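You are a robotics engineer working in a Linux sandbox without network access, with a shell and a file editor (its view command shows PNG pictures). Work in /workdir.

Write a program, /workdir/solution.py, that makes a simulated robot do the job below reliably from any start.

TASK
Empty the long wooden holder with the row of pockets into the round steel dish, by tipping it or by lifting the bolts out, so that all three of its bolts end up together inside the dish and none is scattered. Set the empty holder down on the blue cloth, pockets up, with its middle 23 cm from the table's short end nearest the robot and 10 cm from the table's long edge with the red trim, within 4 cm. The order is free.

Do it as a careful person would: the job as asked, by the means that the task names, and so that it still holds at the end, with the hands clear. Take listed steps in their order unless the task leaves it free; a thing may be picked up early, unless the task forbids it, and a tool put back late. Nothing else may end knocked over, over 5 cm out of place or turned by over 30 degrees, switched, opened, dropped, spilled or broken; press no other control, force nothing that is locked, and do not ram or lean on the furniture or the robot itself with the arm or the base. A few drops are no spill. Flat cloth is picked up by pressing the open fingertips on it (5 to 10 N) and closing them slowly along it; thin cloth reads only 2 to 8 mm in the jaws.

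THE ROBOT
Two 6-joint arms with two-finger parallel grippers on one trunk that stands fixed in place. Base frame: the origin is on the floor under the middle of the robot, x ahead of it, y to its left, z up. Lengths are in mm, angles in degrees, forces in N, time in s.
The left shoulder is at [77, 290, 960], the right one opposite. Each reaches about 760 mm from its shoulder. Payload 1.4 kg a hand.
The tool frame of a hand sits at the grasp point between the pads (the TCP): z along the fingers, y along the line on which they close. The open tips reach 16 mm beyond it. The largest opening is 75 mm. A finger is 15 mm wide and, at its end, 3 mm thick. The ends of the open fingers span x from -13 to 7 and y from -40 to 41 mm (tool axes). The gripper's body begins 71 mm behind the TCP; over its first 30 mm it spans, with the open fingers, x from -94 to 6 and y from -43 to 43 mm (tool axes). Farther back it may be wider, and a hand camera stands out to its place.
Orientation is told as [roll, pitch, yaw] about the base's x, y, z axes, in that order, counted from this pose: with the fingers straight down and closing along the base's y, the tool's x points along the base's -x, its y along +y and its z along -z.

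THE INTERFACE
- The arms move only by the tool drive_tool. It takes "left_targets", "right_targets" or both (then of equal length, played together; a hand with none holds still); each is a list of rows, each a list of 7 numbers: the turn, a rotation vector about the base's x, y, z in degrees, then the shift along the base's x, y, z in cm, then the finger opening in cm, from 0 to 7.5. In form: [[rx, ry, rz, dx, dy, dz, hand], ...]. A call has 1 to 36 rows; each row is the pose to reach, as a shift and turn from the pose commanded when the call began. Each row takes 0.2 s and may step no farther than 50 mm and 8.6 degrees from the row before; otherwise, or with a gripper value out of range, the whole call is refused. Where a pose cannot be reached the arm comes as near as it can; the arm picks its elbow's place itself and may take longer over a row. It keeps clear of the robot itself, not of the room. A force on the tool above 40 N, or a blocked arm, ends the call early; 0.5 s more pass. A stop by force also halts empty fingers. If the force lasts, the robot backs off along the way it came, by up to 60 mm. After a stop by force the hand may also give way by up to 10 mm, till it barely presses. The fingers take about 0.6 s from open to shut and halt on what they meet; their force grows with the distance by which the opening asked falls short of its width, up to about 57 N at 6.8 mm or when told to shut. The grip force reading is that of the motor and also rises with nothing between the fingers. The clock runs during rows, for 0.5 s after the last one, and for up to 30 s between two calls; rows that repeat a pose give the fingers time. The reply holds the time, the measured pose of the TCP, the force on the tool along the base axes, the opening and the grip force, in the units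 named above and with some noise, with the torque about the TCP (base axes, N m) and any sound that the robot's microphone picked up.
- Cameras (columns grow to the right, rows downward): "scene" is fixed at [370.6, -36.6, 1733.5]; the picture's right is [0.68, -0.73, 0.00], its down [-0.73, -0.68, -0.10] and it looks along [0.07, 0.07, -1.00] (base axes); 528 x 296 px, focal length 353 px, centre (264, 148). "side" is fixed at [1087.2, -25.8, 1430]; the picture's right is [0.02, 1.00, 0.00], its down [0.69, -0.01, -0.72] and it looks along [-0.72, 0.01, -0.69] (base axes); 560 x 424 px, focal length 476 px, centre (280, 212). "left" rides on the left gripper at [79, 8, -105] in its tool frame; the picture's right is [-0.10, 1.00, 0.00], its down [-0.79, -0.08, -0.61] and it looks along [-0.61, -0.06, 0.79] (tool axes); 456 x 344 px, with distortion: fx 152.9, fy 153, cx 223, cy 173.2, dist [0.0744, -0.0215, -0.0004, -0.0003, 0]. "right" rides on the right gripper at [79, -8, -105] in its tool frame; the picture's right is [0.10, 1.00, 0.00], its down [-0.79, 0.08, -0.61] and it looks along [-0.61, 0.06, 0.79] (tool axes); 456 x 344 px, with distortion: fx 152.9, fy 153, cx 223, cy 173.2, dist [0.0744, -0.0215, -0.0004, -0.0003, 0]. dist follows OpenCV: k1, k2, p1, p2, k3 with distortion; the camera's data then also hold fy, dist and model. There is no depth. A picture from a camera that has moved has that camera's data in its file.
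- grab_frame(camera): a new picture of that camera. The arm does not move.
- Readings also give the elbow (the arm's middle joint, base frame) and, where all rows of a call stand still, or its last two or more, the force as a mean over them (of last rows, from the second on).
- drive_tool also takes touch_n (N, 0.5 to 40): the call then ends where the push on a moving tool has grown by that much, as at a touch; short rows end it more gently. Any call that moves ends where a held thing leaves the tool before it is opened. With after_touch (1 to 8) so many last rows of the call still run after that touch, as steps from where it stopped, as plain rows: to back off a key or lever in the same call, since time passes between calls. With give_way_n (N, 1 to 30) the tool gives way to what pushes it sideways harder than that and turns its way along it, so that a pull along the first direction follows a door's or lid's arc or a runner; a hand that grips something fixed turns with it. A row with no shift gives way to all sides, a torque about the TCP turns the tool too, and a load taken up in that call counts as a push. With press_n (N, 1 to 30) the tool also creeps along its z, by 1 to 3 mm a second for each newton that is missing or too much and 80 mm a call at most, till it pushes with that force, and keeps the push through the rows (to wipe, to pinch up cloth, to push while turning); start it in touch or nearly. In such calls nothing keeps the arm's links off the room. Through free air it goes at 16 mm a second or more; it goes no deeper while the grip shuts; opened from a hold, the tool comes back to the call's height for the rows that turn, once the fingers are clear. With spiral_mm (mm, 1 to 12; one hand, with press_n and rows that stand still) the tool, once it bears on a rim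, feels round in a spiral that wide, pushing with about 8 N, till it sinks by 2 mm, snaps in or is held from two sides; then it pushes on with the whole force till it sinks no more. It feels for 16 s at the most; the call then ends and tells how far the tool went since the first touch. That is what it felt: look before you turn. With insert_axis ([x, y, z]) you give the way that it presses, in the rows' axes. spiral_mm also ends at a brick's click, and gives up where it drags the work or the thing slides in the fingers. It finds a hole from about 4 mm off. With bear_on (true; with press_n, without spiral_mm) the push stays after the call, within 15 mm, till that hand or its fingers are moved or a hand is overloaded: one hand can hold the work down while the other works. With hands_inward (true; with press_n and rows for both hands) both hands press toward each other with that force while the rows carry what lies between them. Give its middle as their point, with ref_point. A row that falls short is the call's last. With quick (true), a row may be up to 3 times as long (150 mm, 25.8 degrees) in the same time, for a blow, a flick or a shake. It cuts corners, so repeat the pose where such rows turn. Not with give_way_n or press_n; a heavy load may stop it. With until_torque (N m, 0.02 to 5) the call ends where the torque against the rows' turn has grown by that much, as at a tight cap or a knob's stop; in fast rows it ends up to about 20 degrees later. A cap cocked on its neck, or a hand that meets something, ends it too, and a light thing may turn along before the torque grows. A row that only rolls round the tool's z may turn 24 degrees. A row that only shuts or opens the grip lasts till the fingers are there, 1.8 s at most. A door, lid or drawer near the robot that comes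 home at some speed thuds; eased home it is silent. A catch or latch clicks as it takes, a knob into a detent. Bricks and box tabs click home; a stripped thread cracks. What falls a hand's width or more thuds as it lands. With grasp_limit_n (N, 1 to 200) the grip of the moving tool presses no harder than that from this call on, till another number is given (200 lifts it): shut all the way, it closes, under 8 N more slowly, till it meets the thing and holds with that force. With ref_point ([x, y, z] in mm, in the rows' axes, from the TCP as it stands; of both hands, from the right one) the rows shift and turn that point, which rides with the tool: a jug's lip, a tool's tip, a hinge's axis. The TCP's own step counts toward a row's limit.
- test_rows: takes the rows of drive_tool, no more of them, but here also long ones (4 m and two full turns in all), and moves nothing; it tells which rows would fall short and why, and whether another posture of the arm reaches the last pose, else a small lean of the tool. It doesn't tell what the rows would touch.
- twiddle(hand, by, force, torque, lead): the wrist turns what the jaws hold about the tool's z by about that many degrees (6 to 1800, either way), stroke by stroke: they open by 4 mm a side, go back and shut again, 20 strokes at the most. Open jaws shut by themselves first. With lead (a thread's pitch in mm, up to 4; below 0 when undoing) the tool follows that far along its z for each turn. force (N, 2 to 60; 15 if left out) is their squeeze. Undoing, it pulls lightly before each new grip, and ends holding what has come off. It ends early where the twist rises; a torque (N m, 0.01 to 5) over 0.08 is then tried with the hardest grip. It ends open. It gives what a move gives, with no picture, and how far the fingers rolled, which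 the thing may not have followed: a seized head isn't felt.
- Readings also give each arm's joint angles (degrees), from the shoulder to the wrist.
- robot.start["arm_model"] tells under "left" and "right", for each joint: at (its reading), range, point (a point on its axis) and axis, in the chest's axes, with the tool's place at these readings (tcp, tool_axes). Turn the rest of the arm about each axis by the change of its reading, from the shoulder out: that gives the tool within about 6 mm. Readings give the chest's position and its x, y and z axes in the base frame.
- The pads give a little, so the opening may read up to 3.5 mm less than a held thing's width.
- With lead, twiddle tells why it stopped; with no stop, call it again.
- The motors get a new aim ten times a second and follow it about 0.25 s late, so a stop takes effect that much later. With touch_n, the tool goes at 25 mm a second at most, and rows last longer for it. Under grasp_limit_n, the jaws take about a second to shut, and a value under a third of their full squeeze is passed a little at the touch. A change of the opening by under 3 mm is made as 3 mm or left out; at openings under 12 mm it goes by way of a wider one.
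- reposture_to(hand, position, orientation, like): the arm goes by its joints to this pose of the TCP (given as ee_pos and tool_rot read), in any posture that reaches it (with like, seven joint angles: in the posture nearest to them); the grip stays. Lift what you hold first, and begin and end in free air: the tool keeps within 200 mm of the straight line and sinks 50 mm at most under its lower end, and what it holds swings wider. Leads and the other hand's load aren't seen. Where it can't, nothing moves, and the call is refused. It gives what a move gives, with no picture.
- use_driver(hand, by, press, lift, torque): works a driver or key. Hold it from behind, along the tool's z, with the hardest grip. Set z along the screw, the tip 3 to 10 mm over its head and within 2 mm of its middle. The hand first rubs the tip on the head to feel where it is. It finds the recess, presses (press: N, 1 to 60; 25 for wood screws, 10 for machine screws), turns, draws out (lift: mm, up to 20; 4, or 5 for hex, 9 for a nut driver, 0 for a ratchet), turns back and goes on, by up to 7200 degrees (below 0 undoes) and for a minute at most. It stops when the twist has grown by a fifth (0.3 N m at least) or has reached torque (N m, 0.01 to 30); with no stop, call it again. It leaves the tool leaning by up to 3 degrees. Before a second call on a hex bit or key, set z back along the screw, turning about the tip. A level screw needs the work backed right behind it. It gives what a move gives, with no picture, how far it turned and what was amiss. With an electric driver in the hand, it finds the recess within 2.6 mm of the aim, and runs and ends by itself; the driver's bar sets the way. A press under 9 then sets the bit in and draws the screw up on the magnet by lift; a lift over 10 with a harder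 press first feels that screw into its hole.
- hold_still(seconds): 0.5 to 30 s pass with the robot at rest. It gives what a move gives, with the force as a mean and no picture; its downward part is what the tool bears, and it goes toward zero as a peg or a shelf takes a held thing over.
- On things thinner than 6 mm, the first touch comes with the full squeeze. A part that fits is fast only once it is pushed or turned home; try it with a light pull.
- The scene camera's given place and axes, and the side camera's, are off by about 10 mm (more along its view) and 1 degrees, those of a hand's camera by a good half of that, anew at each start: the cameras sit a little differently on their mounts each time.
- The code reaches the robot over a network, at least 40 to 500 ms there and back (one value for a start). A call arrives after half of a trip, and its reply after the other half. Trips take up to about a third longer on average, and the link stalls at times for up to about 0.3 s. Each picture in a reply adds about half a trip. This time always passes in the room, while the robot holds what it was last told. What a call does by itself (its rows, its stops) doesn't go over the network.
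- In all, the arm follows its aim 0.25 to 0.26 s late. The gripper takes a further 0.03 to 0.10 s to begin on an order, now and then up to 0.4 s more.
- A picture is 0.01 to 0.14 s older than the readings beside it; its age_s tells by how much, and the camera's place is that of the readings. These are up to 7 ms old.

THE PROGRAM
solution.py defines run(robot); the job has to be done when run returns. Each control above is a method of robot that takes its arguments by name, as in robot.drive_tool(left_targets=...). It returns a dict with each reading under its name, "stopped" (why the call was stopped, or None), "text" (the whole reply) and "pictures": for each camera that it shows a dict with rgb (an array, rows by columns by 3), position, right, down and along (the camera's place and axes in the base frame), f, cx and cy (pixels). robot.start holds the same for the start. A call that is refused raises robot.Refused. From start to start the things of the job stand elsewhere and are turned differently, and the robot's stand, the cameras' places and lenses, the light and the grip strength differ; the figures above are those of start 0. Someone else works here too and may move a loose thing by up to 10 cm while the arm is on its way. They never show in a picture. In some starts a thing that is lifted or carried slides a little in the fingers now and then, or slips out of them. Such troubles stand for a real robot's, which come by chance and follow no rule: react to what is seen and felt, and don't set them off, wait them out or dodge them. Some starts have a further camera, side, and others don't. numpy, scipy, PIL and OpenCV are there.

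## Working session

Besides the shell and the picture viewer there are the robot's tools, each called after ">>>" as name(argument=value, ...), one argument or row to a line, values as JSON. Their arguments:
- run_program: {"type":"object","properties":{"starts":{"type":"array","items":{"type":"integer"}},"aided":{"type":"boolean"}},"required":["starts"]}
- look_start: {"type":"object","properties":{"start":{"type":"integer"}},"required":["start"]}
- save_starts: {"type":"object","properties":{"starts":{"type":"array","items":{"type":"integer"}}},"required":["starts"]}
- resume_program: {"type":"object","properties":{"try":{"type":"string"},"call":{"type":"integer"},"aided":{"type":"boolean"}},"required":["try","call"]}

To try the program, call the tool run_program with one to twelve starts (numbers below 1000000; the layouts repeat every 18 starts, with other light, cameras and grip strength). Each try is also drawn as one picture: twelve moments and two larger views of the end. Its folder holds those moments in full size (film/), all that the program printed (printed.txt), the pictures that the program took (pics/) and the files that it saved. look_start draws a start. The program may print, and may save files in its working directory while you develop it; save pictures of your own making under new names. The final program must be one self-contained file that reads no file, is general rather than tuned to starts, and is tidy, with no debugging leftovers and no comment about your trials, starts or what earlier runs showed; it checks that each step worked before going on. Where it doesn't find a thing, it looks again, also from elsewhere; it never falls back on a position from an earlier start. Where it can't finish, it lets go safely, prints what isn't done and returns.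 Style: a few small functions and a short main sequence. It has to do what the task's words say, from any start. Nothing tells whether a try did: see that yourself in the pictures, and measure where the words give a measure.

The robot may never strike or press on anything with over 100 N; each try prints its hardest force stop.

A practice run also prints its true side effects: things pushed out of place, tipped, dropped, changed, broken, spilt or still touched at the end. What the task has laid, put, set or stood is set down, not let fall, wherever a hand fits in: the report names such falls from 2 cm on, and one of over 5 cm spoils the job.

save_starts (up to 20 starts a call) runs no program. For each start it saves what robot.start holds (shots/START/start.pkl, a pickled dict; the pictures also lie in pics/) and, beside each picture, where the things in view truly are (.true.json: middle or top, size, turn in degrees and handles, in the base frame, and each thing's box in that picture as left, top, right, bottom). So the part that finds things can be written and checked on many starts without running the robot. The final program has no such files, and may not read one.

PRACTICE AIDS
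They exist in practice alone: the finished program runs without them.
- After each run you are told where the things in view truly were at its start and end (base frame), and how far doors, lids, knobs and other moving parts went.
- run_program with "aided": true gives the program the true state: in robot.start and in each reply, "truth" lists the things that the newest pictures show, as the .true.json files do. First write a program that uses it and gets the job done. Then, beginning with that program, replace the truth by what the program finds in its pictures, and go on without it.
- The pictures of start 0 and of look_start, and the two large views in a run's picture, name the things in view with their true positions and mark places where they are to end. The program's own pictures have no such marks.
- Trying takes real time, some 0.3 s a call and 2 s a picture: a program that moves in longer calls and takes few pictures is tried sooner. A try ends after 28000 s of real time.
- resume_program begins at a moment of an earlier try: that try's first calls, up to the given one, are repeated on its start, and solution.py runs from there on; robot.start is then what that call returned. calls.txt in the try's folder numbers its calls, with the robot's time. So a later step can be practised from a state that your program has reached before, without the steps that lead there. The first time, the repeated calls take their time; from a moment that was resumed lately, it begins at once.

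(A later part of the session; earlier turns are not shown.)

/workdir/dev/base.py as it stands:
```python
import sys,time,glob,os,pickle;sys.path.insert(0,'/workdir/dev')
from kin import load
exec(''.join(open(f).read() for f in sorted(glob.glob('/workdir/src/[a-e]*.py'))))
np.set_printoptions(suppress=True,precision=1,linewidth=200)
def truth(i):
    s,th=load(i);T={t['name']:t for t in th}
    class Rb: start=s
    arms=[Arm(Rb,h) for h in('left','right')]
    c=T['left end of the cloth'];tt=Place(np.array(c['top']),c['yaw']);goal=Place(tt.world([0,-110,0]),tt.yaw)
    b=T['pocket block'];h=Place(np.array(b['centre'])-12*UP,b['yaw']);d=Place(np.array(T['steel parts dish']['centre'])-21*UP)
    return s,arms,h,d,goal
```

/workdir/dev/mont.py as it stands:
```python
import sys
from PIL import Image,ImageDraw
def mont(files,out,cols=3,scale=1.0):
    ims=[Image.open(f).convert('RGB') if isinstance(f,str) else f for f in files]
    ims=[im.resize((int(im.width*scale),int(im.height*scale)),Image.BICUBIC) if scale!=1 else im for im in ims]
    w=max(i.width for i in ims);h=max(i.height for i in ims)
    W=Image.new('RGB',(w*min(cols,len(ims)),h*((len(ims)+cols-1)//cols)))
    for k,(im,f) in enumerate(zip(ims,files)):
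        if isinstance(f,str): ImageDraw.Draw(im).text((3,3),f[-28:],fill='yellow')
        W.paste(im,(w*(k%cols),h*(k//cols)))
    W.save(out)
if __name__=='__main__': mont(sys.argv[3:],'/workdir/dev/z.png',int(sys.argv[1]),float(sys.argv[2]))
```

View /workdir/dev/z.png

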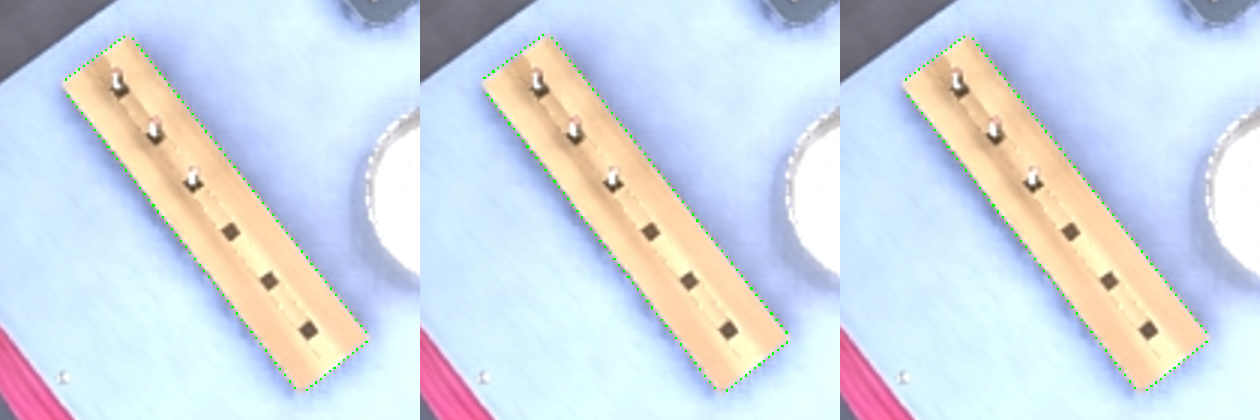

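```bash
cd /workdir && cat src/b_see.py
```

```text
# ---------------------------------------------------------------- seeing

def smooth(image, sigma):
    return cv2.GaussianBlur(image.astype(np.float32), (0, 0), sigma)


def ramp(value, low, high):
    return np.clip((value - low) / (high - low), 0, 1)


class View:
    """A picture and its camera. A hand's camera may truly be turned about the fingertips by `lean`."""

    def __init__(self, picture):
        self.picture = picture
        self.eye = self.pivot = np.array(picture["position"], float)
        self.axes = np.array([picture[k] for k in ("right", "down", "along")], float)
        self.lean = np.zeros(3)
        self.on_hand = False
        self.rgb = smooth(picture["rgb"], 0.6)
        log = np.log(self.rgb + 10)
        self.light = log.mean(2)
        self.warm = log[..., 0] - log[..., 2]
        self.red = log[..., 0] - 2 * log[..., 1] + log[..., 2]
        self.blue = self.rgb[..., 2] - 0.5 * self.rgb[..., 0]
        self.free = np.ones(self.light.shape, np.float32)

    def mount(self, tcp, tool, opening, lean):
        """Tell the view that it rides on this hand, and blank out what the hand hides."""
        self.pivot, self.lean, self.on_hand = tcp, np.array(lean, float), True
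        for part in hand_parts(opening)[:3]:
            for a, b in zip(part, part[1:]):
                pixels = self.project(np.vstack([outline(a), outline(b)]) @ tool.T + tcp, np.zeros(3))
                pixels = pixels[np.isfinite(pixels[:, 0])]
                cv2.fillConvexPoly(self.free, cv2.convexHull(pixels.round().astype(np.int32)), 0)
        self.free[int(self.project(tool @ [7, 0, -80] + tcp, np.zeros(3))[1]):] = 0
        self.free = cv2.erode(self.free, np.ones((5, 5)))

    def project(self, points, lean=None):
        p = self.picture
        lean = turn(self.lean if lean is None else lean)
        v = ((points - self.pivot) @ lean + self.pivot - self.eye) @ self.axes.T
        x, y = np.moveaxis(v[..., :2] / np.where(v[..., 2:] > 5, v[..., 2:], np.nan), -1, 0)
        k1, k2, p1, p2, k3 = p.get("dist", np.zeros(5))
        r2 = np.where(x * x + y * y < 4, x * x + y * y, np.nan)
        gain = 1 + r2 * (k1 + r2 * (k2 + r2 * k3))
        u = x * gain + 2 * p1 * x * y + p2 * (r2 + 2 * x * x)
        w = y * gain + 2 * p2 * x * y + p1 * (r2 + 2 * y * y)
        return np.stack([p["cx"] + p["f"] * u, p["cy"] + p.get("fy", p["f"]) * w], -1)

    def read(self, image, pixels):
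        """The image's values at these pixels; NaN where they are hidden or outside of it."""
        where = np.moveaxis(np.nan_to_num(pixels, nan=-9.0), -1, 0)[::-1]
        free = map_coordinates(self.free, where, order=1) > 0.99
        return np.where(free, map_coordinates(image, where, order=1), np.nan)

    def from_above(self, image, grid):
        return self.read(image, self.project(grid))

    def cloth_warmth(self, grid):
        warm, light = self.from_above(self.warm, grid), self.from_above(self.light, grid)
        if np.isfinite(warm).sum() < 200:
            raise Trouble("the table is out of sight")
        return np.percentile(warm[light >= np.nanmedian(light)], 30)


def level_grid(place, height, xs, ys, cell):
    x, y = np.meshgrid(np.arange(*xs, cell), np.arange(*ys, cell))
    return place.world(np.stack([x, y, np.full(x.shape, float(height))], -1))


def kernel_mean(image, kernel):
    """Mean of the known values under the kernel at each cell, and the share of them that is known."""
    kernel = (kernel / kernel.sum()).astype(np.float32)
    total, known = (cv2.filter2D(a.astype(np.float32), -1, kernel, borderType=cv2.BORDER_CONSTANT)
                    for a in (np.nan_to_num(image), np.isfinite(image)))
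    return total / np.maximum(known, 0.05), known


def find_steps(view, image, pixels, normals, reach, least):
    """How far along each normal the image steps down most steeply; NaN where it does not."""
    t = np.arange(-reach - 1.5, reach + 1.6, 0.5)
    profile = view.read(image, pixels[:, None] + t[:, None] * normals[:, None])
    drop, t = profile[:, :-4] - profile[:, 4:], t[2:-2]
    peak = (drop[:, 1:-1] >= drop[:, :-2]) & (drop[:, 1:-1] >= drop[:, 2:]) & (drop[:, 1:-1] > least)
    merit = np.where(peak, np.minimum(drop[:, 1:-1], 4 * least) * np.exp(-(t[1:-1] / reach) ** 2 / 2), 0)
    rows, k = np.arange(len(drop)), merit.argmax(1) + 1
    a, b, c = drop[rows, k - 1], drop[rows, k], drop[rows, k + 1]
    return np.where(merit.max(1) > 0, t[k] + 0.25 * (c - a) / np.maximum(2 * b - a - c, 1e-6), np.nan)


def fit_edges(view, edges, project, start, spread, reaches):
    """Lay a model's edges on the picture's. Returns its parameters, and how many edge points are met and visible.

    `edges` lists (points, outward directions, image, least step, farthest search in pixels, directions along);
    `project(points, parameters)` gives their pixels, and `spread` is the parameters' uncertainty.
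    """
    x, spread = np.array(start, float), np.array(spread, float)
    points, outward, along = (np.vstack([e[k] for e in edges]) for k in (0, 1, 5))
    groups = np.split(np.arange(len(points)), np.cumsum([len(e[0]) for e in edges])[:-1])
    for reach in reaches:
        pixels = project(points, x)
        normals = (project(points + along, x) - pixels)[:, ::-1] * [1, -1]
        normals *= np.sign(((project(points + outward, x) - pixels) * normals).sum(1))[:, None]
        normals /= np.maximum(length(normals), 1e-9)[:, None]
        step = np.full(len(points), np.nan)
        for (_, _, image, least, farthest, _), g in zip(edges, groups):
            if reach <= farthest:
                step[g] = find_steps(view, image, pixels[g], normals[g], reach, least)
        slope = np.stack([((project(points, x + 0.01 * d) - pixels) * normals).sum(1) * 100
                          for d in np.diag(spread)], 1)
        ok = np.isfinite(step) & np.isfinite(slope).all(1)
        slope, off, change = slope[ok], (x - start) / spread, np.zeros(len(x))
        for scale in (reach, reach / 2, reach / 4, reach / 4):
            weight = 0.5 / (1 + ((step[ok] - slope @ change) / scale) ** 2) ** 2 / max(1, scale)
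            change = np.linalg.solve(slope.T * weight @ slope + np.eye(len(x)), slope.T * weight @ step[ok] - off)
        x += change * spread
    visible = np.isfinite(view.read(view.light, pixels))
    met = np.abs(step) < 1.2
    return x, [(met[g].sum(), visible[g].sum()) for g in groups]


def straight_edge(a, b, outward, n):
    points = line(a, b, n + 2)[1:-1]
    along = (points[-1] - points[0]) / length(points[-1] - points[0])
    return points, np.tile(np.array(outward, float), (n, 1)), np.tile(along, (n, 1))


def edge_group(edges, image, least, farthest=np.inf):
    points, outward, along = (np.vstack(part) for part in zip(*edges))
    return points, outward, image, least, farthest, along


def fit_thing(view, edges, rough, reaches, spread=(0.01, 10, 0.01, 0.01, 0.01), lean=None):
    """Refine a thing's place. `spread` tells how free its height, its turn and the camera's lean are."""
    def project(points, x):
        return view.project(Place(x[:3], x[3]).world(points), x[4:])

    start = [*rough.at, rough.yaw, *(view.lean if lean is None else lean)]
    x, met = fit_edges(view, edges, project, start, [30, 30, *spread], reaches)
    return Place(x[:3], x[3]), x[4:], met


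def find_trim(view):
    """Points of the red trim, and a frame on it with x along it and y towards the cloth."""
    grid = level_grid(Place(TABLE_Z * UP), 0, (0, 1100), (-700, 700), 4.0)
    red = (view.from_above(view.red, grid) > 0.35) & (view.from_above(view.warm, grid) > 0.1)
    trim = grid[cv2.morphologyEx(red.astype(np.uint8), cv2.MORPH_OPEN, np.ones((2, 2))) > 0]
    if len(trim) < 120:
        raise Trouble("the red trim is not in sight")
    dx, dy, x, y = cv2.fitLine(trim[:, :2].astype(np.float32), cv2.DIST_L1, 0, 0.01, 0.01)[:, 0]
    frame = Place(np.array([x, y, TABLE_Z]), heading(np.array([dx, dy])))
    sides = [np.percentile(np.nan_to_num(view.from_above(view.blue, level_grid(frame, 0, (-250, 250), ys, 5.0))), 75)
             for ys in ((25, 250), (-250, -25))]
    frame.yaw += 0 if sides[0] > sides[1] else 180
    return trim[abs(frame.local(trim)[:, 1]) < 25], frame


def find_table(view):
    """The middle of the table's near part, with x along the trim, and the holder's goal on it."""
    trim, frame = find_trim(view)
    ends = np.percentile(frame.local(trim)[:, 0], [0.3, 99.7])

    def cloth(*xs):
        blue = view.from_above(view.blue, level_grid(frame, 0, sorted(xs), (30, 330), 5.0))
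        return np.nanmedian(blue) if np.isfinite(blue).mean() > 0.1 else np.nan

    x, way = min(zip(ends, (1, -1)), key=lambda end: length(frame.world([end[0], 0, 0])[:2]))
    rise = cloth(x + 12 * way, x + 50 * way) - np.fmax(*(cloth(x - 12 * way, x - d * way) for d in (50, 300)))
    if not rise > 0.25 * cloth(*ends):
        raise Trouble("the table's end is not in sight")
    edges = [edge_group([straight_edge((0, 0, 0), (way * 450, 0, 0), (0, -1, 0), 50)], view.red, 0.08),
             edge_group([straight_edge((0, 30, 0), (0, 330, 0), (-way, 0, 0), 40)], view.blue, 0.2 * rise)]
    corner, _, met = fit_thing(view, edges, Place(frame.world([x, -12, 0]), frame.yaw), (8, 6, 4, 3, 2))
    if min(n for n, _ in met) < 12:
        raise Trouble("the table's edges are not clear")
    return corner.shifted([way * 390, 280, 0]), corner.shifted([way * GOAL_FROM_END, GOAL_FROM_TRIM, 0])


def search_holder(view, table, yaws):
    """The best match on the table for a wood-coloured bar of the holder's size, turned to one of these headings."""
    cell = 4.0
    grid = level_grid(table, HOLDER_H, (-510, 510), (-400, 400), cell)
    cloth = view.cloth_warmth(grid[40:-40:3, 40:-40:3])
    wood = view.from_above(ramp(view.warm - cloth, 0.25, 0.6) * ramp(view.red, 0.3, 0.15), grid)
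    x, y = np.meshgrid(*[np.arange(-50, 51) * cell] * 2)
    best = -np.inf, None
    for yaw in yaws:
        c, s = np.cos(np.radians(yaw - table.yaw)), np.sin(np.radians(yaw - table.yaw))
        out = np.maximum(abs(c * x + s * y) - HOLDER_L / 2, abs(c * y - s * x) - HOLDER_W / 2)
        inside, known = kernel_mean(wood, out < -2)
        around, known_around = kernel_mean(wood, (out > 6) & (out < 26))
        score = (inside - around) * np.sqrt(np.maximum(np.minimum(known, known_around), 0))
        if score.max() > best[0]:
            best = score.max(), Place(grid.reshape(-1, 3)[score.argmax()] - HOLDER_H * UP, yaw)
    return best


def holder_edges(view, holder):
    """The holder's outline as this view sees it, and the mouths of its pockets."""
    eye = holder.local(view.eye)
    sides, mouths = [], []
    for normal in np.array([(1.0, 0, 0), (-1, 0, 0), (0, 1, 0), (0, -1, 0)]):
        half, along = np.array([HOLDER_L, HOLDER_W, 0]) / 2, np.cross(UP, normal)
        middle = normal * half + UP * HOLDER_H * ((eye - normal * half) @ normal < 0)
        sides.append(straight_edge(middle - along * half, middle + along * half, normal, 50 if normal[1] else 14))
        for x in POCKETS:
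            middle = [x, 0, HOLDER_H] + normal * POCKET_W / 2
            mouths.append(straight_edge(middle - along * POCKET_W / 2, middle + along * POCKET_W / 2, normal, 2))
    return [edge_group(sides, view.warm, 0.12), edge_group(mouths, -view.light, 0.2, 4 * view.on_hand)]


def search_dish(view, table):
    """The best match on the table for a steel ring of the dish's size."""
    cell = 4.0
    grid = level_grid(table, DISH_H, (-450, 450), (-340, 400), cell)
    cloth = view.cloth_warmth(grid[20:-20:3, 20:-20:3])
    warm, light = view.from_above(view.warm - cloth, grid), view.from_above(view.light, grid)
    angles = np.radians(np.arange(0, 360, 7.5))
    pad = int(DISH_R / cell) + 4
    def ring(image, radius):
        padded = np.pad(image, pad, constant_values=np.nan)
        shifts = (pad + np.c_[np.sin(angles), np.cos(angles)] * radius / cell).round().astype(int)
        return np.array([padded[i:i + image.shape[0], j:j + image.shape[1]] for i, j in shifts])
    inner, outer = ring(warm, DISH_R - 7), ring(warm, DISH_R + 7)
    shade = ring(light, DISH_R + 7) - ring(light, DISH_R - 5)
    rim = np.clip(np.clip((inner - outer) / 0.15, -1, 1) + np.clip(np.abs(shade) / 0.6, 0, 0.5), -1, 1)
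    score = np.nan_to_num(rim).mean(0) / np.sqrt(np.maximum(np.isfinite(rim).mean(0), 0.3))
    x, y = np.meshgrid(*[np.arange(-pad, pad + 1) * cell] * 2)
    score -= kernel_mean(ramp(warm, 0.55, 0.75), np.hypot(x, y) < DISH_R)[0]
    return score.max(), Place(grid.reshape(-1, 3)[score.argmax()] - DISH_H * UP)


def circle_edge(radius, height, n):
    angles = np.linspace(0, 2 * np.pi, n, endpoint=False)
    outward = np.c_[np.cos(angles), np.sin(angles), np.zeros(n)]
    return outward * radius + height * UP, outward, np.cross(UP, outward)


def finger_edges(view, opening):
    """The outlines of the two fingers as the hand's camera sees them, in the tool frame."""
    edges = []
    for side in (-1, 1):
        def point(x, thickness, z):
            return x, side * (opening / 2 + thickness), z
        edges += [straight_edge(point(7, 2.5, 12), point(7, 7, -13), (0, side, 0), 8),
                  straight_edge(point(7, 7, -13), point(7, 23.5, -52), (0, side, 0), 10),
                  straight_edge(point(-9, 0.5, 14), point(-33, 0.5, -20), (0, -side, 0), 10),
                  straight_edge(point(7, 0.6, 14), point(7, 1.8, 14), (1, 0, 1), 3)]
    return [edge_group(edges, -view.light, 0.12)]


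def find_camera_shift(view, tcp, tool, opening):
    """How far the hand's camera sits from its stated place, in the tool frame; None if not clear."""
    def project(points, shift):
        return view.project((points - shift) @ tool.T + tcp)

    edges = finger_edges(view, opening)
    fits = [fit_edges(view, edges, project, (0, y, 0), (6, 6, 6), (12, 8, 5, 3, 2, 2)) for y in (0, -5, 5)]
    shift, [(met, seen)] = max(fits, key=lambda fit: fit[1][0][0])
    return shift if met > 0.7 * seen else None


def on_pockets(view, holder, lean):
    """The holder slid along its length, by half a pitch at most, to where its pockets show darkest."""
    mouths = np.array([(x + dx, y, HOLDER_H) for x, dx, y in product(POCKETS, (-5, 0, 5), (-5, 0, 5))])
    slides = np.outer(np.arange(-25, 26), [1, 0, 0])
    light = view.read(view.light, view.project(holder.world(slides[:, None] + mouths), lean))
    dark = np.nan_to_num(np.nanmedian(light) - light).sum(1) if np.isfinite(light).any() else -abs(slides[:, 0])
    return holder.shifted(slides[dark.argmax()])


def best_fit(fits, least, share, what):
    """Of these fits the one that meets most edges, the first one on a near tie: (place, lean)."""
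    def merit(fit):
        met, seen = np.array(fit[2]).T
        good = met.sum() > least and met[0] > share * seen[0]
        return (2.5 * met - 1.5 * seen).sum() + 6 * (fit is fits[0]) if good else -np.inf

    if not any(np.isfinite(merit(fit)) for fit in fits):
        raise Trouble(f"{what} is not in sight")
    return max(fits, key=merit)[:2]


def find_holder(view, table, yaw):
    """The holder's place in a view of the whole table, with x towards the end nearer to this heading.

    Its height is left free, so that it matches in size.
    """
    score, rough = search_holder(view, table, yaw + np.arange(-90, 90, 4.0))
    spread = (25, 10, 0.01, 0.01, 0.01)
    fits = [fit_thing(view, holder_edges(view, rough), rough, (7, 6, 4, 3, 2, 2), spread)] if score > 0.65 else []
    return best_fit(fits, 35, 0.7, "the holder")[0]


def find_dish(view, table):
    """The dish's place in a view of the whole table."""
    score, place = search_dish(view, table)
    if score < 0.7:
        raise Trouble("the dish is not in sight")
    return place


def find_things(view, last_holder):
    """The places of the table, the goal, the holder and the dish. The holder's size sets the view's scale."""
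    table, _ = find_table(view)
    holder = find_holder(view, table, (last_holder or table).yaw)
    ray = holder.at - view.eye
    shift = ray * (TABLE_Z - holder.at[2]) / ray[2]
    view.eye, holder.at = view.eye + shift, holder.at + shift
    table, goal = find_table(view)
    return {"table": table, "goal": goal, "holder": holder, "dish": find_dish(view, table)}


def measure_holder(view, table, believed):
    """The holder's place in a close view from a hand, and that view's lean."""
    yaws, spread, fits = believed.yaw + np.arange(-24, 25, 4.0), (8, 2, 3, 3, 3), []
    for rough in [believed] + [search_holder(view, table.shifted(rise * UP), yaws)[1] for rise in (0, -9, 9)]:
        place, lean, _ = fit_thing(view, holder_edges(view, rough), rough, (16, 12, 9, 7, 5), spread)
        place = on_pockets(view, place, lean)
        for k in round(place.local(rough.at)[0] / POCKET_PITCH) + np.array([0, -1, 1]):
            guess = place.shifted([k * POCKET_PITCH, 0, 0])
            fits.append(fit_thing(view, holder_edges(view, guess), guess, (4, 3, 2, 2), spread, lean))
    return best_fit(fits, 35, 0.62, "the holder")


def measure_dish(view, table, believed):
    """The dish's place in a close view from a hand, and that view's lean."""
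    roughs = []
    for rise in np.outer((0, 9, -9, 18), UP):
        roughs += [believed.shifted(rise), search_dish(view, table.shifted(rise))[1]]
    rim = [edge_group([circle_edge(DISH_R, DISH_H, 72)], view.warm, 0.04)]
    fits = [fit_thing(view, rim, rough, (12, 9, 7, 5, 4, 3, 2, 2), (6, 0.01, 2, 2, 0.01)) for rough in roughs]
    return best_fit(fits, 25, 0.65, "the dish")


def bolt_signs(view, holder):
    """For each pocket, how much bare metal shows where a bolt standing in it would be."""
    top = view.from_above(view.rgb[..., 1], level_grid(holder, HOLDER_H, (-150, 150), (-28, 28), 4.0))
    tint = view.from_above(view.rgb[..., 2], level_grid(holder, HOLDER_H, (-150, 150), (-28, 28), 4.0)) / top
    metal = (view.rgb[..., 2] - np.nanmedian(tint) * view.rgb[..., 1]) / np.nanmedian(top)
    eye, signs = holder.local(view.eye), []
    for x in POCKETS:
        points = np.array(list(product(x + np.arange(-5, 6, 2.5), np.arange(-5, 6, 2.5), range(35, 80, 5))), float)
        behind = points + (points - eye) * ((points[:, 2:] - HOLDER_H) / (eye[2] - points[:, 2:]))
        over_wood = (abs(behind[:, :2]) < [HOLDER_L / 2 - 7, HOLDER_W / 2 - 7]).all(1)
        values = np.nan_to_num(view.from_above(metal, holder.world(points[over_wood])))
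        signs.append(np.sort(np.r_[values, np.zeros(10)])[-10:].mean())
    return np.array(signs)


def detail(view, size):
    """How far each pixel's colour is from the median colour of so many pixels around it."""
    background = cv2.medianBlur(view.rgb.clip(0, 255).astype(np.uint8), size)
    return length(np.log((view.rgb + 20) / (background + 20.0)))


def pixel_mask(view, *point_sets):
    """The pixels inside the outline of any of these sets of points."""
    mask = np.zeros(view.light.shape, np.uint8)
    for pixels in map(view.project, point_sets):
        pixels = pixels[np.isfinite(pixels[:, 0])].round().astype(np.int32)
        if len(pixels):
            cv2.fillConvexPoly(mask, cv2.convexHull(pixels), 1)
    return mask > 0


def rectangle(place, x, half_length, half_width, height):
    return place.world(list(product((x - half_length, x + half_length), (-half_width, half_width), [height])))


def circle(place, radius, height):
    return place.world(circle_edge(radius, height, 24)[0])


def bolt_matches(view, marks, ends):
    """For each pair of ends: how fully the marks cover a bolt there, less how far they run on around it.

    A bolt seen end-on explains fewer marks, and counts for less.
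    """
    pixels = view.project(ends)
    a, b = pixels[:, 0], pixels[:, 1]
    way = (b - a) / np.maximum(length(b - a), 1e-6)[:, None]
    across = np.cross(ends[:, 1] - ends[:, 0] + 1e-3, ends[:, 0] - view.eye)
    radii = length(view.project(ends + BOLT_R * (across / length(across)[:, None])[:, None]) - pixels)

    def mean(parts, sideways, onward=0.0):
        part, side = np.array(list(product(parts, sideways))).T[..., None, None]
        radius = radii[:, :1] * (1 - part) + radii[:, 1:] * part
        samples = a + part * (b - a) + radius * (side * way[:, ::-1] * [1, -1] + onward * way)
        return np.nan_to_num(view.read(marks, samples)).mean(0)

    inside = np.array([mean(third, (-0.55, 0, 0.55)) for third in np.linspace(0.04, 0.96, 9).reshape(3, 3)])
    beside = mean(np.linspace(0, 1, 5), (-2, 2))
    beyond = mean([0], (-0.5, 0.5), -1.7) + mean([1], (-0.5, 0.5), 1.7)
    shown = (length(b - a) / radii.mean(1) + 2) / (BOLT_L / BOLT_R + 2)
    return np.nan_to_num((0.7 * inside.mean(0) + 0.3 * inside.min(0) - beside - 0.3 * beyond) * shown ** 0.7)


def search_stray(view, marks, places, poses, handicap=0.0):
    """The bolt at one of these places, in one of these poses (yaw, standing), that matches the marks best."""
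    best = -np.inf, None
    for yaw, standing in poses:
        ends = places[:, None] + Stray(np.zeros(3), yaw, standing).ends
        score = bolt_matches(view, marks, ends) - handicap + 0.03 * standing
        if score.max() > best[0]:
            best = score.max(), Stray(places[score.argmax()], yaw, standing)
    return best


class Watch:
    """What a fixed camera usually shows, so that a fallen bolt stands out against it."""

    def __init__(self, view, seen):
        self.view, self.seen, self.usual = view, seen, detail(view, 11)

    def update(self, view, seen):
        """Take in a new view. Returns the bolt that lies loose in it, or None, and whether the dish's load changed."""
        now, dish = detail(view, 11), seen["dish"]
        for name, x, y in (("holder", HOLDER_L / 2, HOLDER_W / 2), ("dish", DISH_R, DISH_R)):
            old, new = self.seen[name], seen[name]
            if length(new.at - old.at) > 7 or name == "holder" and abs(new.yaw - old.yaw) > 2:
                self.usual = np.where(pixel_mask(view, rectangle(new, 0, x + 50, y + 50, 0)), now, self.usual)
        marks = ramp(now - 1.3 * cv2.dilate(self.usual, np.ones((3, 3))), 0.06, 0.25)
        floor = pixel_mask(view, circle(dish, DISH_FLOOR_R, DISH_FLOOR_H + BOLT_R))
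        change = abs(np.log((view.rgb + 10) / (self.view.rgb + 10)))[floor].max(1)
        self.view, self.seen = view, seen
        return find_stray(view, marks, seen), np.percentile(change, 98.5) > 0.09


def find_stray(view, marks, seen):
    """The bolt that these marks show on the cloth or on the holder, or None."""
    table, holder, dish = seen["table"], seen["holder"], seen["dish"]
    bowl = np.vstack([circle(dish, DISH_R + 7, DISH_H), circle(dish, DISH_FLOOR_R + 7, 0)])
    marks = marks * pixel_mask(view, rectangle(table, 0, 385, 270, 0))
    marks *= ~pixel_mask(view, bowl, *(rectangle(holder, x, 9, 9, HOLDER_H) for x in POCKETS))
    grid = level_grid(table, 0, (-390, 390), (-280, 280), 3.0).reshape(-1, 3)
    grid[(abs(holder.local(grid)[:, :2]) < [HOLDER_L / 2, HOLDER_W / 2]).all(1), 2] += HOLDER_H
    places = grid[view.from_above(smooth(marks, 3), grid + 15 * UP) > 0.06]
    if not len(places):
        return None
    score, stray = search_stray(view, marks, places, [(0.0, True)] + [(yaw, False) for yaw in range(0, 180, 10)])
    return stray if score > 0.13 else None


def measure_stray(view, _, believed):
    """A loose bolt's place in a close view from a hand (as the overview gave it, if unclear), and that view's lean."""
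    steps = np.array(list(product(range(-24, 25, 2), range(-24, 25, 2), range(-8, 9, 4))), float)
    poses = [(believed.yaw + by, believed.standing) for by in ([0] if believed.standing else range(-20, 21, 5))]
    doubt = (length(steps * [1, 1, 2]) / 70) ** 2
    score, stray = search_stray(view, ramp(detail(view, 41), 0.1, 0.45), believed.at + steps, poses, doubt)
    return stray if score > 0.1 else believed, view.lean
```

```bash
cd /workdir && cat src/a_head.py && cat dev/t_things.py && cat dev/build.sh && cat dev/drops.json
```

```text
"""Lift the three bolts out of the wooden holder into the steel dish, then set the holder down at its place.

Lengths are in mm and angles in degrees, in the robot's base frame, unless said otherwise.
The fixed cameras find the table, the holder and the dish; the hand's camera then measures each
thing against the fingers just before they go down to it.
"""
from contextlib import suppress
from dataclasses import dataclass, replace
from itertools import product

import cv2
import numpy as np
from scipy.ndimage import map_coordinates
from scipy.spatial.transform import Rotation

TABLE_Z = 760.0
GOAL_FROM_END, GOAL_FROM_TRIM = 230.0, 100.0
HOLDER_L, HOLDER_W, HOLDER_H = 320.0, 70.0, 24.0
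POCKET_PITCH, POCKET_W, POCKET_DEPTH = 50.0, 14.0, 12.0
POCKETS = POCKET_PITCH * (np.arange(6) - 2.5)
BOLTS, BOLT_L, BOLT_R = 3, 65.0, 6.0
BOLT_TOP = HOLDER_H - POCKET_DEPTH + BOLT_L
DISH_R, DISH_FLOOR_R, DISH_H, DISH_FLOOR_H = 73.5, 60.0, 41.0, 13.0
OPEN, TIP = 75.0, 16.0
UP = np.array([0.0, 0.0, 1.0])
DOWN = np.diag([-1.0, 1.0, -1.0])


class Trouble(Exception):
    """A step did not work out as planned."""


# ---------------------------------------------------------------- geometry

def turn(vector):
    """Rotation matrix (or a stack of them) of a rotation vector in degrees."""
    return Rotation.from_rotvec(np.array(vector, float), degrees=True).as_matrix()


def turn_vector(matrix):
    return Rotation.from_matrix(matrix).as_rotvec(degrees=True)


def heading(vector):
    return np.degrees(np.arctan2(vector[..., 1], vector[..., 0]))


def wrap(angle, period=360.0):
    return (angle + period / 2) % period - period / 2


def length(vectors):
    return np.linalg.norm(vectors, axis=-1)


def line(a, b, n):
    return np.linspace(np.array(a, float), np.array(b, float), n)


@dataclass
class Place:
    """Where a thing stands: the middle of its foot and its turn about the vertical."""
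    at: np.ndarray
    yaw: float = 0.0

    @property
    def axes(self):
        return turn(self.yaw * UP)

    def world(self, points):
        return np.asarray(points, float) @ self.axes.T + self.at

    def local(self, points):
        return (points - self.at) @ self.axes

    def shifted(self, by):
        return Place(self.world(by), self.yaw)


@dataclass
class Stray(Place):
    """A bolt outside the pockets and the dish: standing at this place, or lying along its x."""
    standing: bool = False

    @property
    def ends(self):
        """Its two ends, the top first."""
        half = BOLT_L / 2
        return self.world([[0, 0, BOLT_L], [0, 0, 0]] if self.standing else [[-half, 0, BOLT_R], [half, 0, BOLT_R]])


def hand_parts(opening):
    """The hand in its tool frame, as stacks of rectangles (z, x from, x to, y from, y to)."""
    finger = [(TIP, -10, 3), (-14, -42, 8), (-44, -80, 22), (-52, -94, 25), (-72, -94, 25)]
    half = opening / 2
    fingers = [[(z, x, 7, s * half, s * (half + t)) for z, x, t in finger] for s in (-1, 1)]
    body = [(-67, -94, 7, -46, 46), (-104, -94, 7, -46, 46)]
    wrist = [(-104, -78, -10, -34, 34), (-200, -78, -10, -34, 34)]
    bracket = [(-116, -10, 70, -14, 14), (-134, -10, 70, -14, 14)]
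    camera = [(-96, 68, 102, -22, 22), (-132, 68, 102, -22, 22)]
    return [np.array(part, float) for part in (*fingers, body, wrist, bracket, camera)]


def outline(rectangle, spacing=np.inf):
    z, x0, x1, y0, y1 = rectangle
    corners = np.array([(x0, y0, z), (x1, y0, z), (x1, y1, z), (x0, y1, z)])
    sides = zip(corners, np.roll(corners, -1, 0))
    return np.vstack([line(a, b, 2 + int(length(b - a) / spacing))[:-1] for a, b in sides])


def hand_points(opening, parts=slice(None), spacing=12.0):
    """Points on the surface of the hand (fingers first), in its tool frame."""
    points = []
    for part in hand_parts(opening)[parts]:
        points.append(outline(0.7 * part[0] + 0.3 * part[0][[0, 2, 1, 4, 3]], 20))
        for a, b in zip(part, part[1:]):
            points += [outline(r, spacing) for r in line(a, b, 2 + int((a[0] - b[0]) / spacing))]
    return np.unique(np.vstack(points).round(), axis=0)


exec(open('/workdir/dev/rep.py').read())
cam=sys.argv[1];R=[]
def one(tag,pic,T):
    c=T['left end of the cloth'];goal=Place(Place(np.array(c['top']),c['yaw']).world([0,-110,0]),c['yaw'])
    h=np.array(T['pocket block']['centre']);d=np.array(T['steel parts dish']['centre']);res=[]
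    for dy in(0,1.7):
        try: S=find_things(View(pic),Place(h,c['yaw']+dy))
        except Trouble as e: print(tag,e);return
        eh,eg,ed=S['holder'].at-h,S['goal'].at-goal.at,S['dish'].at-d
        res.append(np.r_[eh[:2],(eg-eh)[:2],(ed-eh)[:2]])
    e=length(res[0].reshape(3,2));j=abs(res[0]-res[1]).max();R.append([*e,j])
    if e[1]>13 or e[2]>13 or j>3: print(tag,res[0],'jump',round(j,1))
for i in sorted(int(x) for x in os.listdir('/workdir/shots') if x.isdigit()):
    s,th=load(i)
    if cam in s['pictures']: one(i,s['pictures'][cam],{t['name']:t for t in th})
for r in sorted(glob.glob('/workdir/runs/01[0-2]_start*')):
    LL=pickle.load(open(r+'/log.pkl','rb'));L=[e for e in LL if e['cam']==cam and e['truth']]
    for e in L[:1]+L[-1:]:
        T={t['name']:t for t in e['truth']}
        if all(k in T for k in('left end of the cloth','pocket block','steel parts dish')): one(r[-11:]+f" {e['n']}",e['pic'],T)
R=np.array(R);print(len(R),'mean',R.mean(0),'max',R.max(0))
#!/bin/bash
cd /workdir
cat src/*.py > solution.py
[ "$1" = final ] || cat dev/z_dev.py >> solution.py
python3 -m pyflakes solution.py 2>/dev/null; python3 -m py_compile solution.py && wc -l solution.py
{"giveup7":1,"giveup10":1,"14":[[1,2,0.35]]}
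```

```bash
cd /workdir && cat dev/rep.py && cat src/e_job.py
```

```text
"""offline replay of logged pictures"""
exec(open('/workdir/dev/base.py').read())
from mont import mont,Image,ImageDraw
def logof(run): return pickle.load(open(f'/workdir/runs/{run}/log.pkl','rb'))
def pose_of(e):
    r=e['reply'][e['cam']];h=e['cam']
    return np.array(r[h+'_ee_pos']),Rotation.from_euler('xyz',r[h+'_tool_rot'],degrees=True).as_matrix()@DOWN,r[h+'_width']
def view_of(e,shift=None,lean=(0,0,0)):
    v=View(e['pic'])
    if e['cam'] in('left','right'):
        p,t,w=pose_of(e)
        if shift is not None: v.eye=v.eye+t@np.array(shift)
        v.mount(p,t,w,lean)
    return v
def overlay(v,edges=(),pl=None,lean=None,sc=2,pts=None):
    im=Image.fromarray(v.picture['rgb']).resize((v.rgb.shape[1]*sc,v.rgb.shape[0]*sc),Image.BICUBIC);d=ImageDraw.Draw(im)
    P=[v.project(pl.world(e[0]),lean) for e in edges]+([pts] if pts is not None else [])
    for q in P:
        for x,y in q:
            if np.isfinite(x): x=(x+.5)*sc;y=(y+.5)*sc;d.rectangle((x-.6,y-.6,x+.6,y+.6),fill='lime')
    c,_=cv2.findContours((v.free<.5).astype(np.uint8),cv2.RETR_LIST,cv2.CHAIN_APPROX_SIMPLE)
    for k in c:
        if len(k)>2:d.line([tuple((p[0]+.5)*sc) for p in k],fill='cyan')
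    return im
# ---------------------------------------------------------------- the job

BOLT_WIDTHS, HOLDER_WIDTHS = (3.0, 15.0), (63.0, 73.0)      # what the opening reads with these in the fingers
NEAR_ENOUGH = 16.0                                          # the holder counts as at its goal within this
PLAIN_SIGN = 0.13                                           # a pocket with this sign of a bolt counts as full
TRY_DOUBT = 0.08                                            # each try at a pocket takes this off its sign
STRAY_TRIES, ROUNDS = 3, 30
MEASURES = {"holder": measure_holder, "dish": measure_dish, "stray": measure_stray}


@dataclass
class Held:
    """A bolt in the fingers: its ends in the tool frame, and the pocket that it came from."""
    arm: Arm
    ends: np.ndarray
    pocket: float = None


class Job:
    """What is known of the things on the table, in the frame in which the hands find them."""

    def __init__(self, robot):
        self.robot, self.arms = robot, [Arm(robot, side) for side in ("left", "right")]
        self.cameras = [camera for camera in ("scene", "side") if camera in robot.start["pictures"]]
        self.holder = self.dish = self.stray = self.held = None
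        self.camera, self.seen = None, {}   # the last overview's camera and the places found in it
        self.watches = {}                   # one for each fixed camera
        self.offsets = {}                   # by how much the hands find a thing elsewhere than a camera does
        self.full, self.emptied, self.tried = [], [], []    # pockets, each as its x in the holder
        self.delivered, self.stray_tries = 0, 0
        self.event = None                   # since the last overview: a bolt "laid" or "slipped", or other "trouble"

    def bolt(self, pocket):
        """The ends of a bolt that stands in this pocket, the top first."""
        return self.holder.world([[pocket, 0, BOLT_TOP], [pocket, 0, BOLT_TOP - BOLT_L]])

    def bolt_tops(self, but=None):
        """The tops of all bolts that may still stand in the holder or beside it."""
        empty = (but, self.held and self.held.pocket, *self.emptied)
        tops = [self.bolt(x)[0] for x in POCKETS if x not in empty and (self.full or self.delivered < BOLTS)]
        return tops + ([self.stray.ends[0]] if self.stray and self.stray.standing else [])

    def ground(self, but=None):
        return Ground(self.dish, self.bolt_tops(but)) if self.holder else Ground(floor=100)

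    def travel(self, arm, q):
        travel(arm, q, self.ground(), bolt_points(self.held.ends) if self.held else np.zeros((0, 3)))

    def park(self):
        """Take both arms out of the fixed cameras' view."""
        for arm in self.arms:
            if not arm.parked:
                self.travel(arm, arm.PARKED)
            if arm.adrift:
                arm.anchor()

    def overviews(self):
        """Pictures of the table: from the fixed cameras with the arms out of the way, then from each hand."""
        self.park()
        for camera in self.cameras[:1] + self.cameras:
            yield camera, View(self.robot.grab_frame(camera=camera)["pictures"][camera])
        for arm in self.arms:
            self.travel(arm, arm.LOOKOUT)
            view = arm.look()
            self.park()
            yield arm.side, view

    def survey(self):
        """Find the goal, the holder, the dish and the bolts in one picture."""
        for camera, view in self.overviews():
            with suppress(Trouble):
                self.seen, self.camera = find_things(view, self.holder), camera
                self.holder, self.dish = self.as_hands_find("holder"), self.as_hands_find("dish")
                self.account(view)
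                self.full = self.full_pockets(view)
                return
        raise Trouble("the table's corner, the holder and the dish are not all in sight")

    def account(self, view):
        """Tell where a bolt has got to that has left the fingers or may have been upset: into the dish, or astray."""
        watch = self.watches.setdefault(self.camera, Watch(view, self.seen))
        stray, dish_changed = (None, False) if view.on_hand else watch.update(view, self.seen)
        if not self.stray and (self.event is None or self.event == "laid" and dish_changed):
            stray = None    # no bolt is missing
        newly_fallen = stray and not self.stray
        if not newly_fallen and (self.event == "laid" or self.event == "slipped" and dish_changed):
            self.delivered += 1
        self.seen["stray"], self.event = stray, None
        self.stray = self.as_hands_find("stray") if stray else None

    def full_pockets(self, view):
        """The pockets in which the missing bolts most likely stand, and any in which a bolt shows plainly."""
        signs = bolt_signs(view, self.seen["holder"]) - TRY_DOUBT * np.array([self.tried.count(x) for x in POCKETS])
        signs[np.isin(POCKETS, self.emptied)] = -np.inf
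        likely = [POCKETS[k] for k in np.argsort(-signs) if signs[k] > 0.4 * max(signs.max(), 0) - 0.01]
        missing = BOLTS - self.delivered - bool(self.held) - bool(self.stray)
        return likely[:max(missing, (signs > PLAIN_SIGN).sum())]

    def as_hands_find(self, name):
        """A place from the last overview, corrected by what the hands have lately measured."""
        offsets = self.offsets.get((self.camera, name)) or self.offsets.get((self.camera, "holder")) or [np.zeros(3)]
        return replace(self.seen[name], at=self.seen[name].at + np.median(offsets[-3:], 0) * [1, 1, 0])

    def measure(self, arm, name, within=np.inf):
        """Find a thing with this hand's camera. Returns how far it is from its believed place; None if not within."""
        believed = getattr(self, name)
        try:
            place, lean = MEASURES[name](arm.look(), self.seen["table"], believed)
        except Trouble:
            return None
        moved = max(length(place.at - believed.at), 2 * abs(place.yaw - believed.yaw) * (name == "holder"))
        if moved > within:
            return None
        setattr(self, name, place)
        arm.lean = lean
        if name != "stray":
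            self.holder.at[2] = self.dish.at[2] = place.at[2]
            offsets = self.offsets.setdefault((self.camera, name), [])
            offsets.append(place.at - self.seen[name].at)
            if moved > 35 and len(offsets) > 1:
                raise Trouble(f"the {name} is not where it was")
        return moved

    def home_in(self, name, plan_for, look_from):
        """Bring a hand over a thing, and follow it till the hand's camera finds it where it is expected."""
        plan, extra = plan_for(self.arms, False), 0
        for _ in range(6):
            self.travel(plan.arm, plan.arm.reach(*look_from(plan, extra)))
            moved = self.measure(plan.arm, name)
            if moved is None:
                extra = (extra + 30) % 90
                continue
            last, plan = plan, plan_for([plan.arm], True)
            if moved < 12 and length(turn_vector(plan.tool @ last.tool.T)) < 16:
                return plan
        raise Trouble(f"the hand's camera does not find the {name}")

    def approach(self, name, plan_for, look_from, descend):
        """Home in on a thing, go down to it and check from there that it has stayed; else rise and look again."""
        doubted = None
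        for _ in range(3):
            plan = self.home_in(name, plan_for, look_from)
            place = getattr(self, name)
            descend(plan)
            if self.measure(plan.arm, name, within=15) is not None or doubted and length(place.at - doubted.at) < 12:
                return plan, getattr(self, name).at - place.at
            doubted = place
            plan.arm.rise(45)
        raise Trouble(f"the {name} does not stay in its place")


def lift_bolt(job, arm, ends, pocket=None):
    """Close the fingers on the bolt with these ends and lift it."""
    arm.grip(0)
    if not arm.holds(BOLT_WIDTHS):
        raise Trouble("no bolt came between the fingers")
    p, tool = arm.pose
    job.held, job.stray_tries = Held(arm, (ends - p) @ tool * [1, 0, 1], pocket), 0
    job.stray = None if pocket is None else job.stray
    arm.rise(38, speed=6)


def take_standing_bolt(job):
    """Lift the outermost bolt out of its pocket."""
    pocket = max(job.full, key=abs)

    def plan_for(arms, stay):
        return plan_bolt_grasp(arms, job.bolt(pocket), job.dish, job.ground(but=pocket), stay)

    def descend(plan):
        plan.arm.opening = BOLT_OPENING
        plan.arm.go(plan.p + 35 * UP, plan.tool)
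        plan.arm.go(plan.p, plan.tool)

    job.tried.append(pocket)
    plan, correction = job.approach("holder", plan_for, lambda plan, extra: before(plan.p, plan.tool, extra), descend)
    plan.arm.go(plan.p + correction, plan.tool, within=3)
    lift_bolt(job, plan.arm, job.bolt(pocket), pocket)


def take_stray_bolt(job):
    """Pick up a bolt that has fallen on the cloth or on the holder."""
    def plan_for(arms, stay):
        others = [job.bolt(x)[0] for x in job.full]
        if job.stray.standing:
            return plan_bolt_grasp(arms, job.stray.ends, job.dish, Ground(job.dish, others), stay)
        on_cloth = job.seen["stray"].at[2] < TABLE_Z + HOLDER_H / 2
        low = Ground(job.dish, others, job.holder if on_cloth else None, floor=-50, margin=3)
        return plan_stray_grasp(arms, job.stray, low, Ground(job.dish, others), stay)

    job.stray_tries += 1
    plan = job.home_in("stray", plan_for, lambda plan, extra: before(plan.p, plan.tool, 10 + extra))
    arm, stray = plan.arm, job.stray
    arm.opening = STRAY_OPENING
    arm.go(plan.p + 40 * UP, plan.tool)
    arm.go(plan.p + 22 * UP, plan.tool, within=4)
    if stray.standing:
        arm.go(plan.p - 6 * UP, plan.tool, within=3)
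    else:
        arm.lower(plan.p + 8 * UP, plan.tool)
        p, tool = arm.pose
        stray = Stray(stray.at + (p + TIP * tool[:, 2] - stray.at) * UP, heading(tool[:, 0]))
    lift_bolt(job, arm, stray.ends)


def let_go(job, plan):
    """Open the fingers a little, so that the bolt lies down, and draw the hand back."""
    arm = plan.arm
    arm.grip(RELEASE_OPENING)
    job.held = None
    arm.go(plan.p + 12 * UP - 12 * plan.tool[:, 2], plan.tool, speed=6)
    arm.go(plan.p + 65 * UP, plan.tool)
    arm.opening = OPEN


def lay_in_dish(job):
    """Lower the held bolt into the dish and let go of it there."""
    held = job.held

    def plan_for(_, stay):
        return cheapest([plan_release(held.arm, held.ends, job.dish, job.ground(), stay)], "the dish")

    def above(plan, extra=0):
        return over_dish(plan.p, plan.tool, held.ends, job.dish) + extra * (UP - plan.tool[:, 2]), plan.tool

    def descend(plan):
        held.arm.go(above(plan)[0] - 15 * UP, plan.tool)
        held.arm.go(plan.p, plan.tool, speed=8)

    plan, _ = job.approach("dish", plan_for, above, descend)
    if not held.arm.holds(BOLT_WIDTHS):
        raise Trouble("the bolt has slipped out of the fingers")
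    job.event = "laid"
    job.emptied.append(held.pocket)
    let_go(job, plan)


def goal_for(job):
    """The holder's goal, at the height at which the hand finds the table and with the least turn."""
    goal = job.as_hands_find("goal")
    return Place(goal.at + (job.holder.at[2] - TABLE_Z) * UP, job.holder.yaw + wrap(goal.yaw - job.holder.yaw, 180))


def take_holder(job):
    """Close a hand across the holder's width. Returns that arm."""
    def plan_for(arms, stay):
        return plan_holder_grasp(arms, job.holder, goal_for(job), job.dish, job.bolt_tops(), stay)

    def look_from(plan, extra):
        return in_world(job.holder, *before(plan.p, plan.tool, extra))

    def descend(plan):
        plan.arm.go(*in_world(job.holder, *entry_poses(plan.p, plan.tool, plan.side)[0]))

    plan, _ = job.approach("holder", plan_for, look_from, descend)
    for pose in entry_poses(plan.p, plan.tool, plan.side)[1:]:
        plan.arm.go(*in_world(job.holder, *pose), speed=6, within=3)
    plan.arm.grip(HOLDER_W - 11)
    if not plan.arm.holds(HOLDER_WIDTHS):
        raise Trouble("the holder did not come between the fingers")
    return plan.arm


def move_holder(job):
    """Carry the holder low over the cloth and set it down at the goal."""
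    arm, goal = take_holder(job), goal_for(job)
    p, tool = job.holder.local(arm.pose[0]) * [1, 0, 1], job.holder.axes.T @ arm.pose[1]
    for place, speed in ((job.holder, 5), (goal, 10)):
        arm.go(*in_world(place, p + CARRY * UP, tool), speed, within=6, loaded=place is goal)
        if not arm.holds(HOLDER_WIDTHS):
            raise Trouble("the holder has slipped out of the fingers")
    arm.lower(*in_world(goal, p, tool))
    arm.grip(OPEN)
    arm.rise(50)
    job.tried, job.stray_tries = [], 0


def recover(job):
    """After a trouble: set the holder down if it is held, keep a bolt that is still held, and raise the hands."""
    if job.held and not job.held.arm.holds(BOLT_WIDTHS):
        job.held, job.event, job.emptied = None, "slipped", []
    job.event = job.event or "trouble"
    for arm in [arm for arm in job.arms if not arm.parked]:
        with suppress(Trouble):
            if arm.holds(HOLDER_WIDTHS):
                arm.lower(*arm.pose)
        with suppress(Trouble):
            if not job.held:
                arm.grip(OPEN if arm.opening > STRAY_OPENING else BOLT_OPENING)
            arm.rise(np.clip(TABLE_Z + 130 - arm.pose[0][2], 5, 100))
        arm.opening = arm.opening if job.held else OPEN


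def give_up_bolt(job):
    """Lay a bolt that could not be brought to the dish on the free cloth at or beside the goal."""
    spots = [job.as_hands_find("goal").shifted([0, y, -DISH_FLOOR_H]) for y in (0, 100)]
    spot, held = max(spots, key=lambda spot: abs(job.holder.local(spot.at)[1])), job.held
    plan = cheapest([plan_release(held.arm, held.ends, spot, Ground(holder=job.holder, floor=0))], "the cloth")
    job.travel(held.arm, held.arm.reach(plan.p + 90 * UP, plan.tool))
    held.arm.go(plan.p, plan.tool, speed=8)
    let_go(job, plan)


def holder_is_placed(job):
    return bool(job.seen) and length(job.seen["holder"].at - job.seen["goal"].at) < NEAR_ENOUGH


def next_step(job):
    """Look over the table and do what is next. Returns False when there is nothing more to do."""
    job.survey()
    if job.held:
        lay_in_dish(job)
    elif job.stray and job.stray_tries < STRAY_TRIES:
        take_stray_bolt(job)
        lay_in_dish(job)
    elif job.full:
        take_standing_bolt(job)
        lay_in_dish(job)
    elif not holder_is_placed(job):
        move_holder(job)
    else:
        return False
    return True


def finish(job):
    """Leave the hands empty and clear of the things, and say what is not done."""
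    with suppress(Trouble):
        if job.held:
            give_up_bolt(job)
    with suppress(Trouble):
        job.park()
    if job.delivered < BOLTS or job.stray or job.full:
        print(f"Not done: {max(BOLTS - job.delivered, 1)} of the bolts not known to be in the dish.")
    if not holder_is_placed(job):
        print("Not done: the holder is not known to stand at its place.")


def run(robot):
    job = Job(robot)
    for _ in range(ROUNDS):
        try:
            if not next_step(job):
                break
        except Trouble as trouble:
            print(f"Trying again: {trouble}.")
            recover(job)
    finish(job)
```

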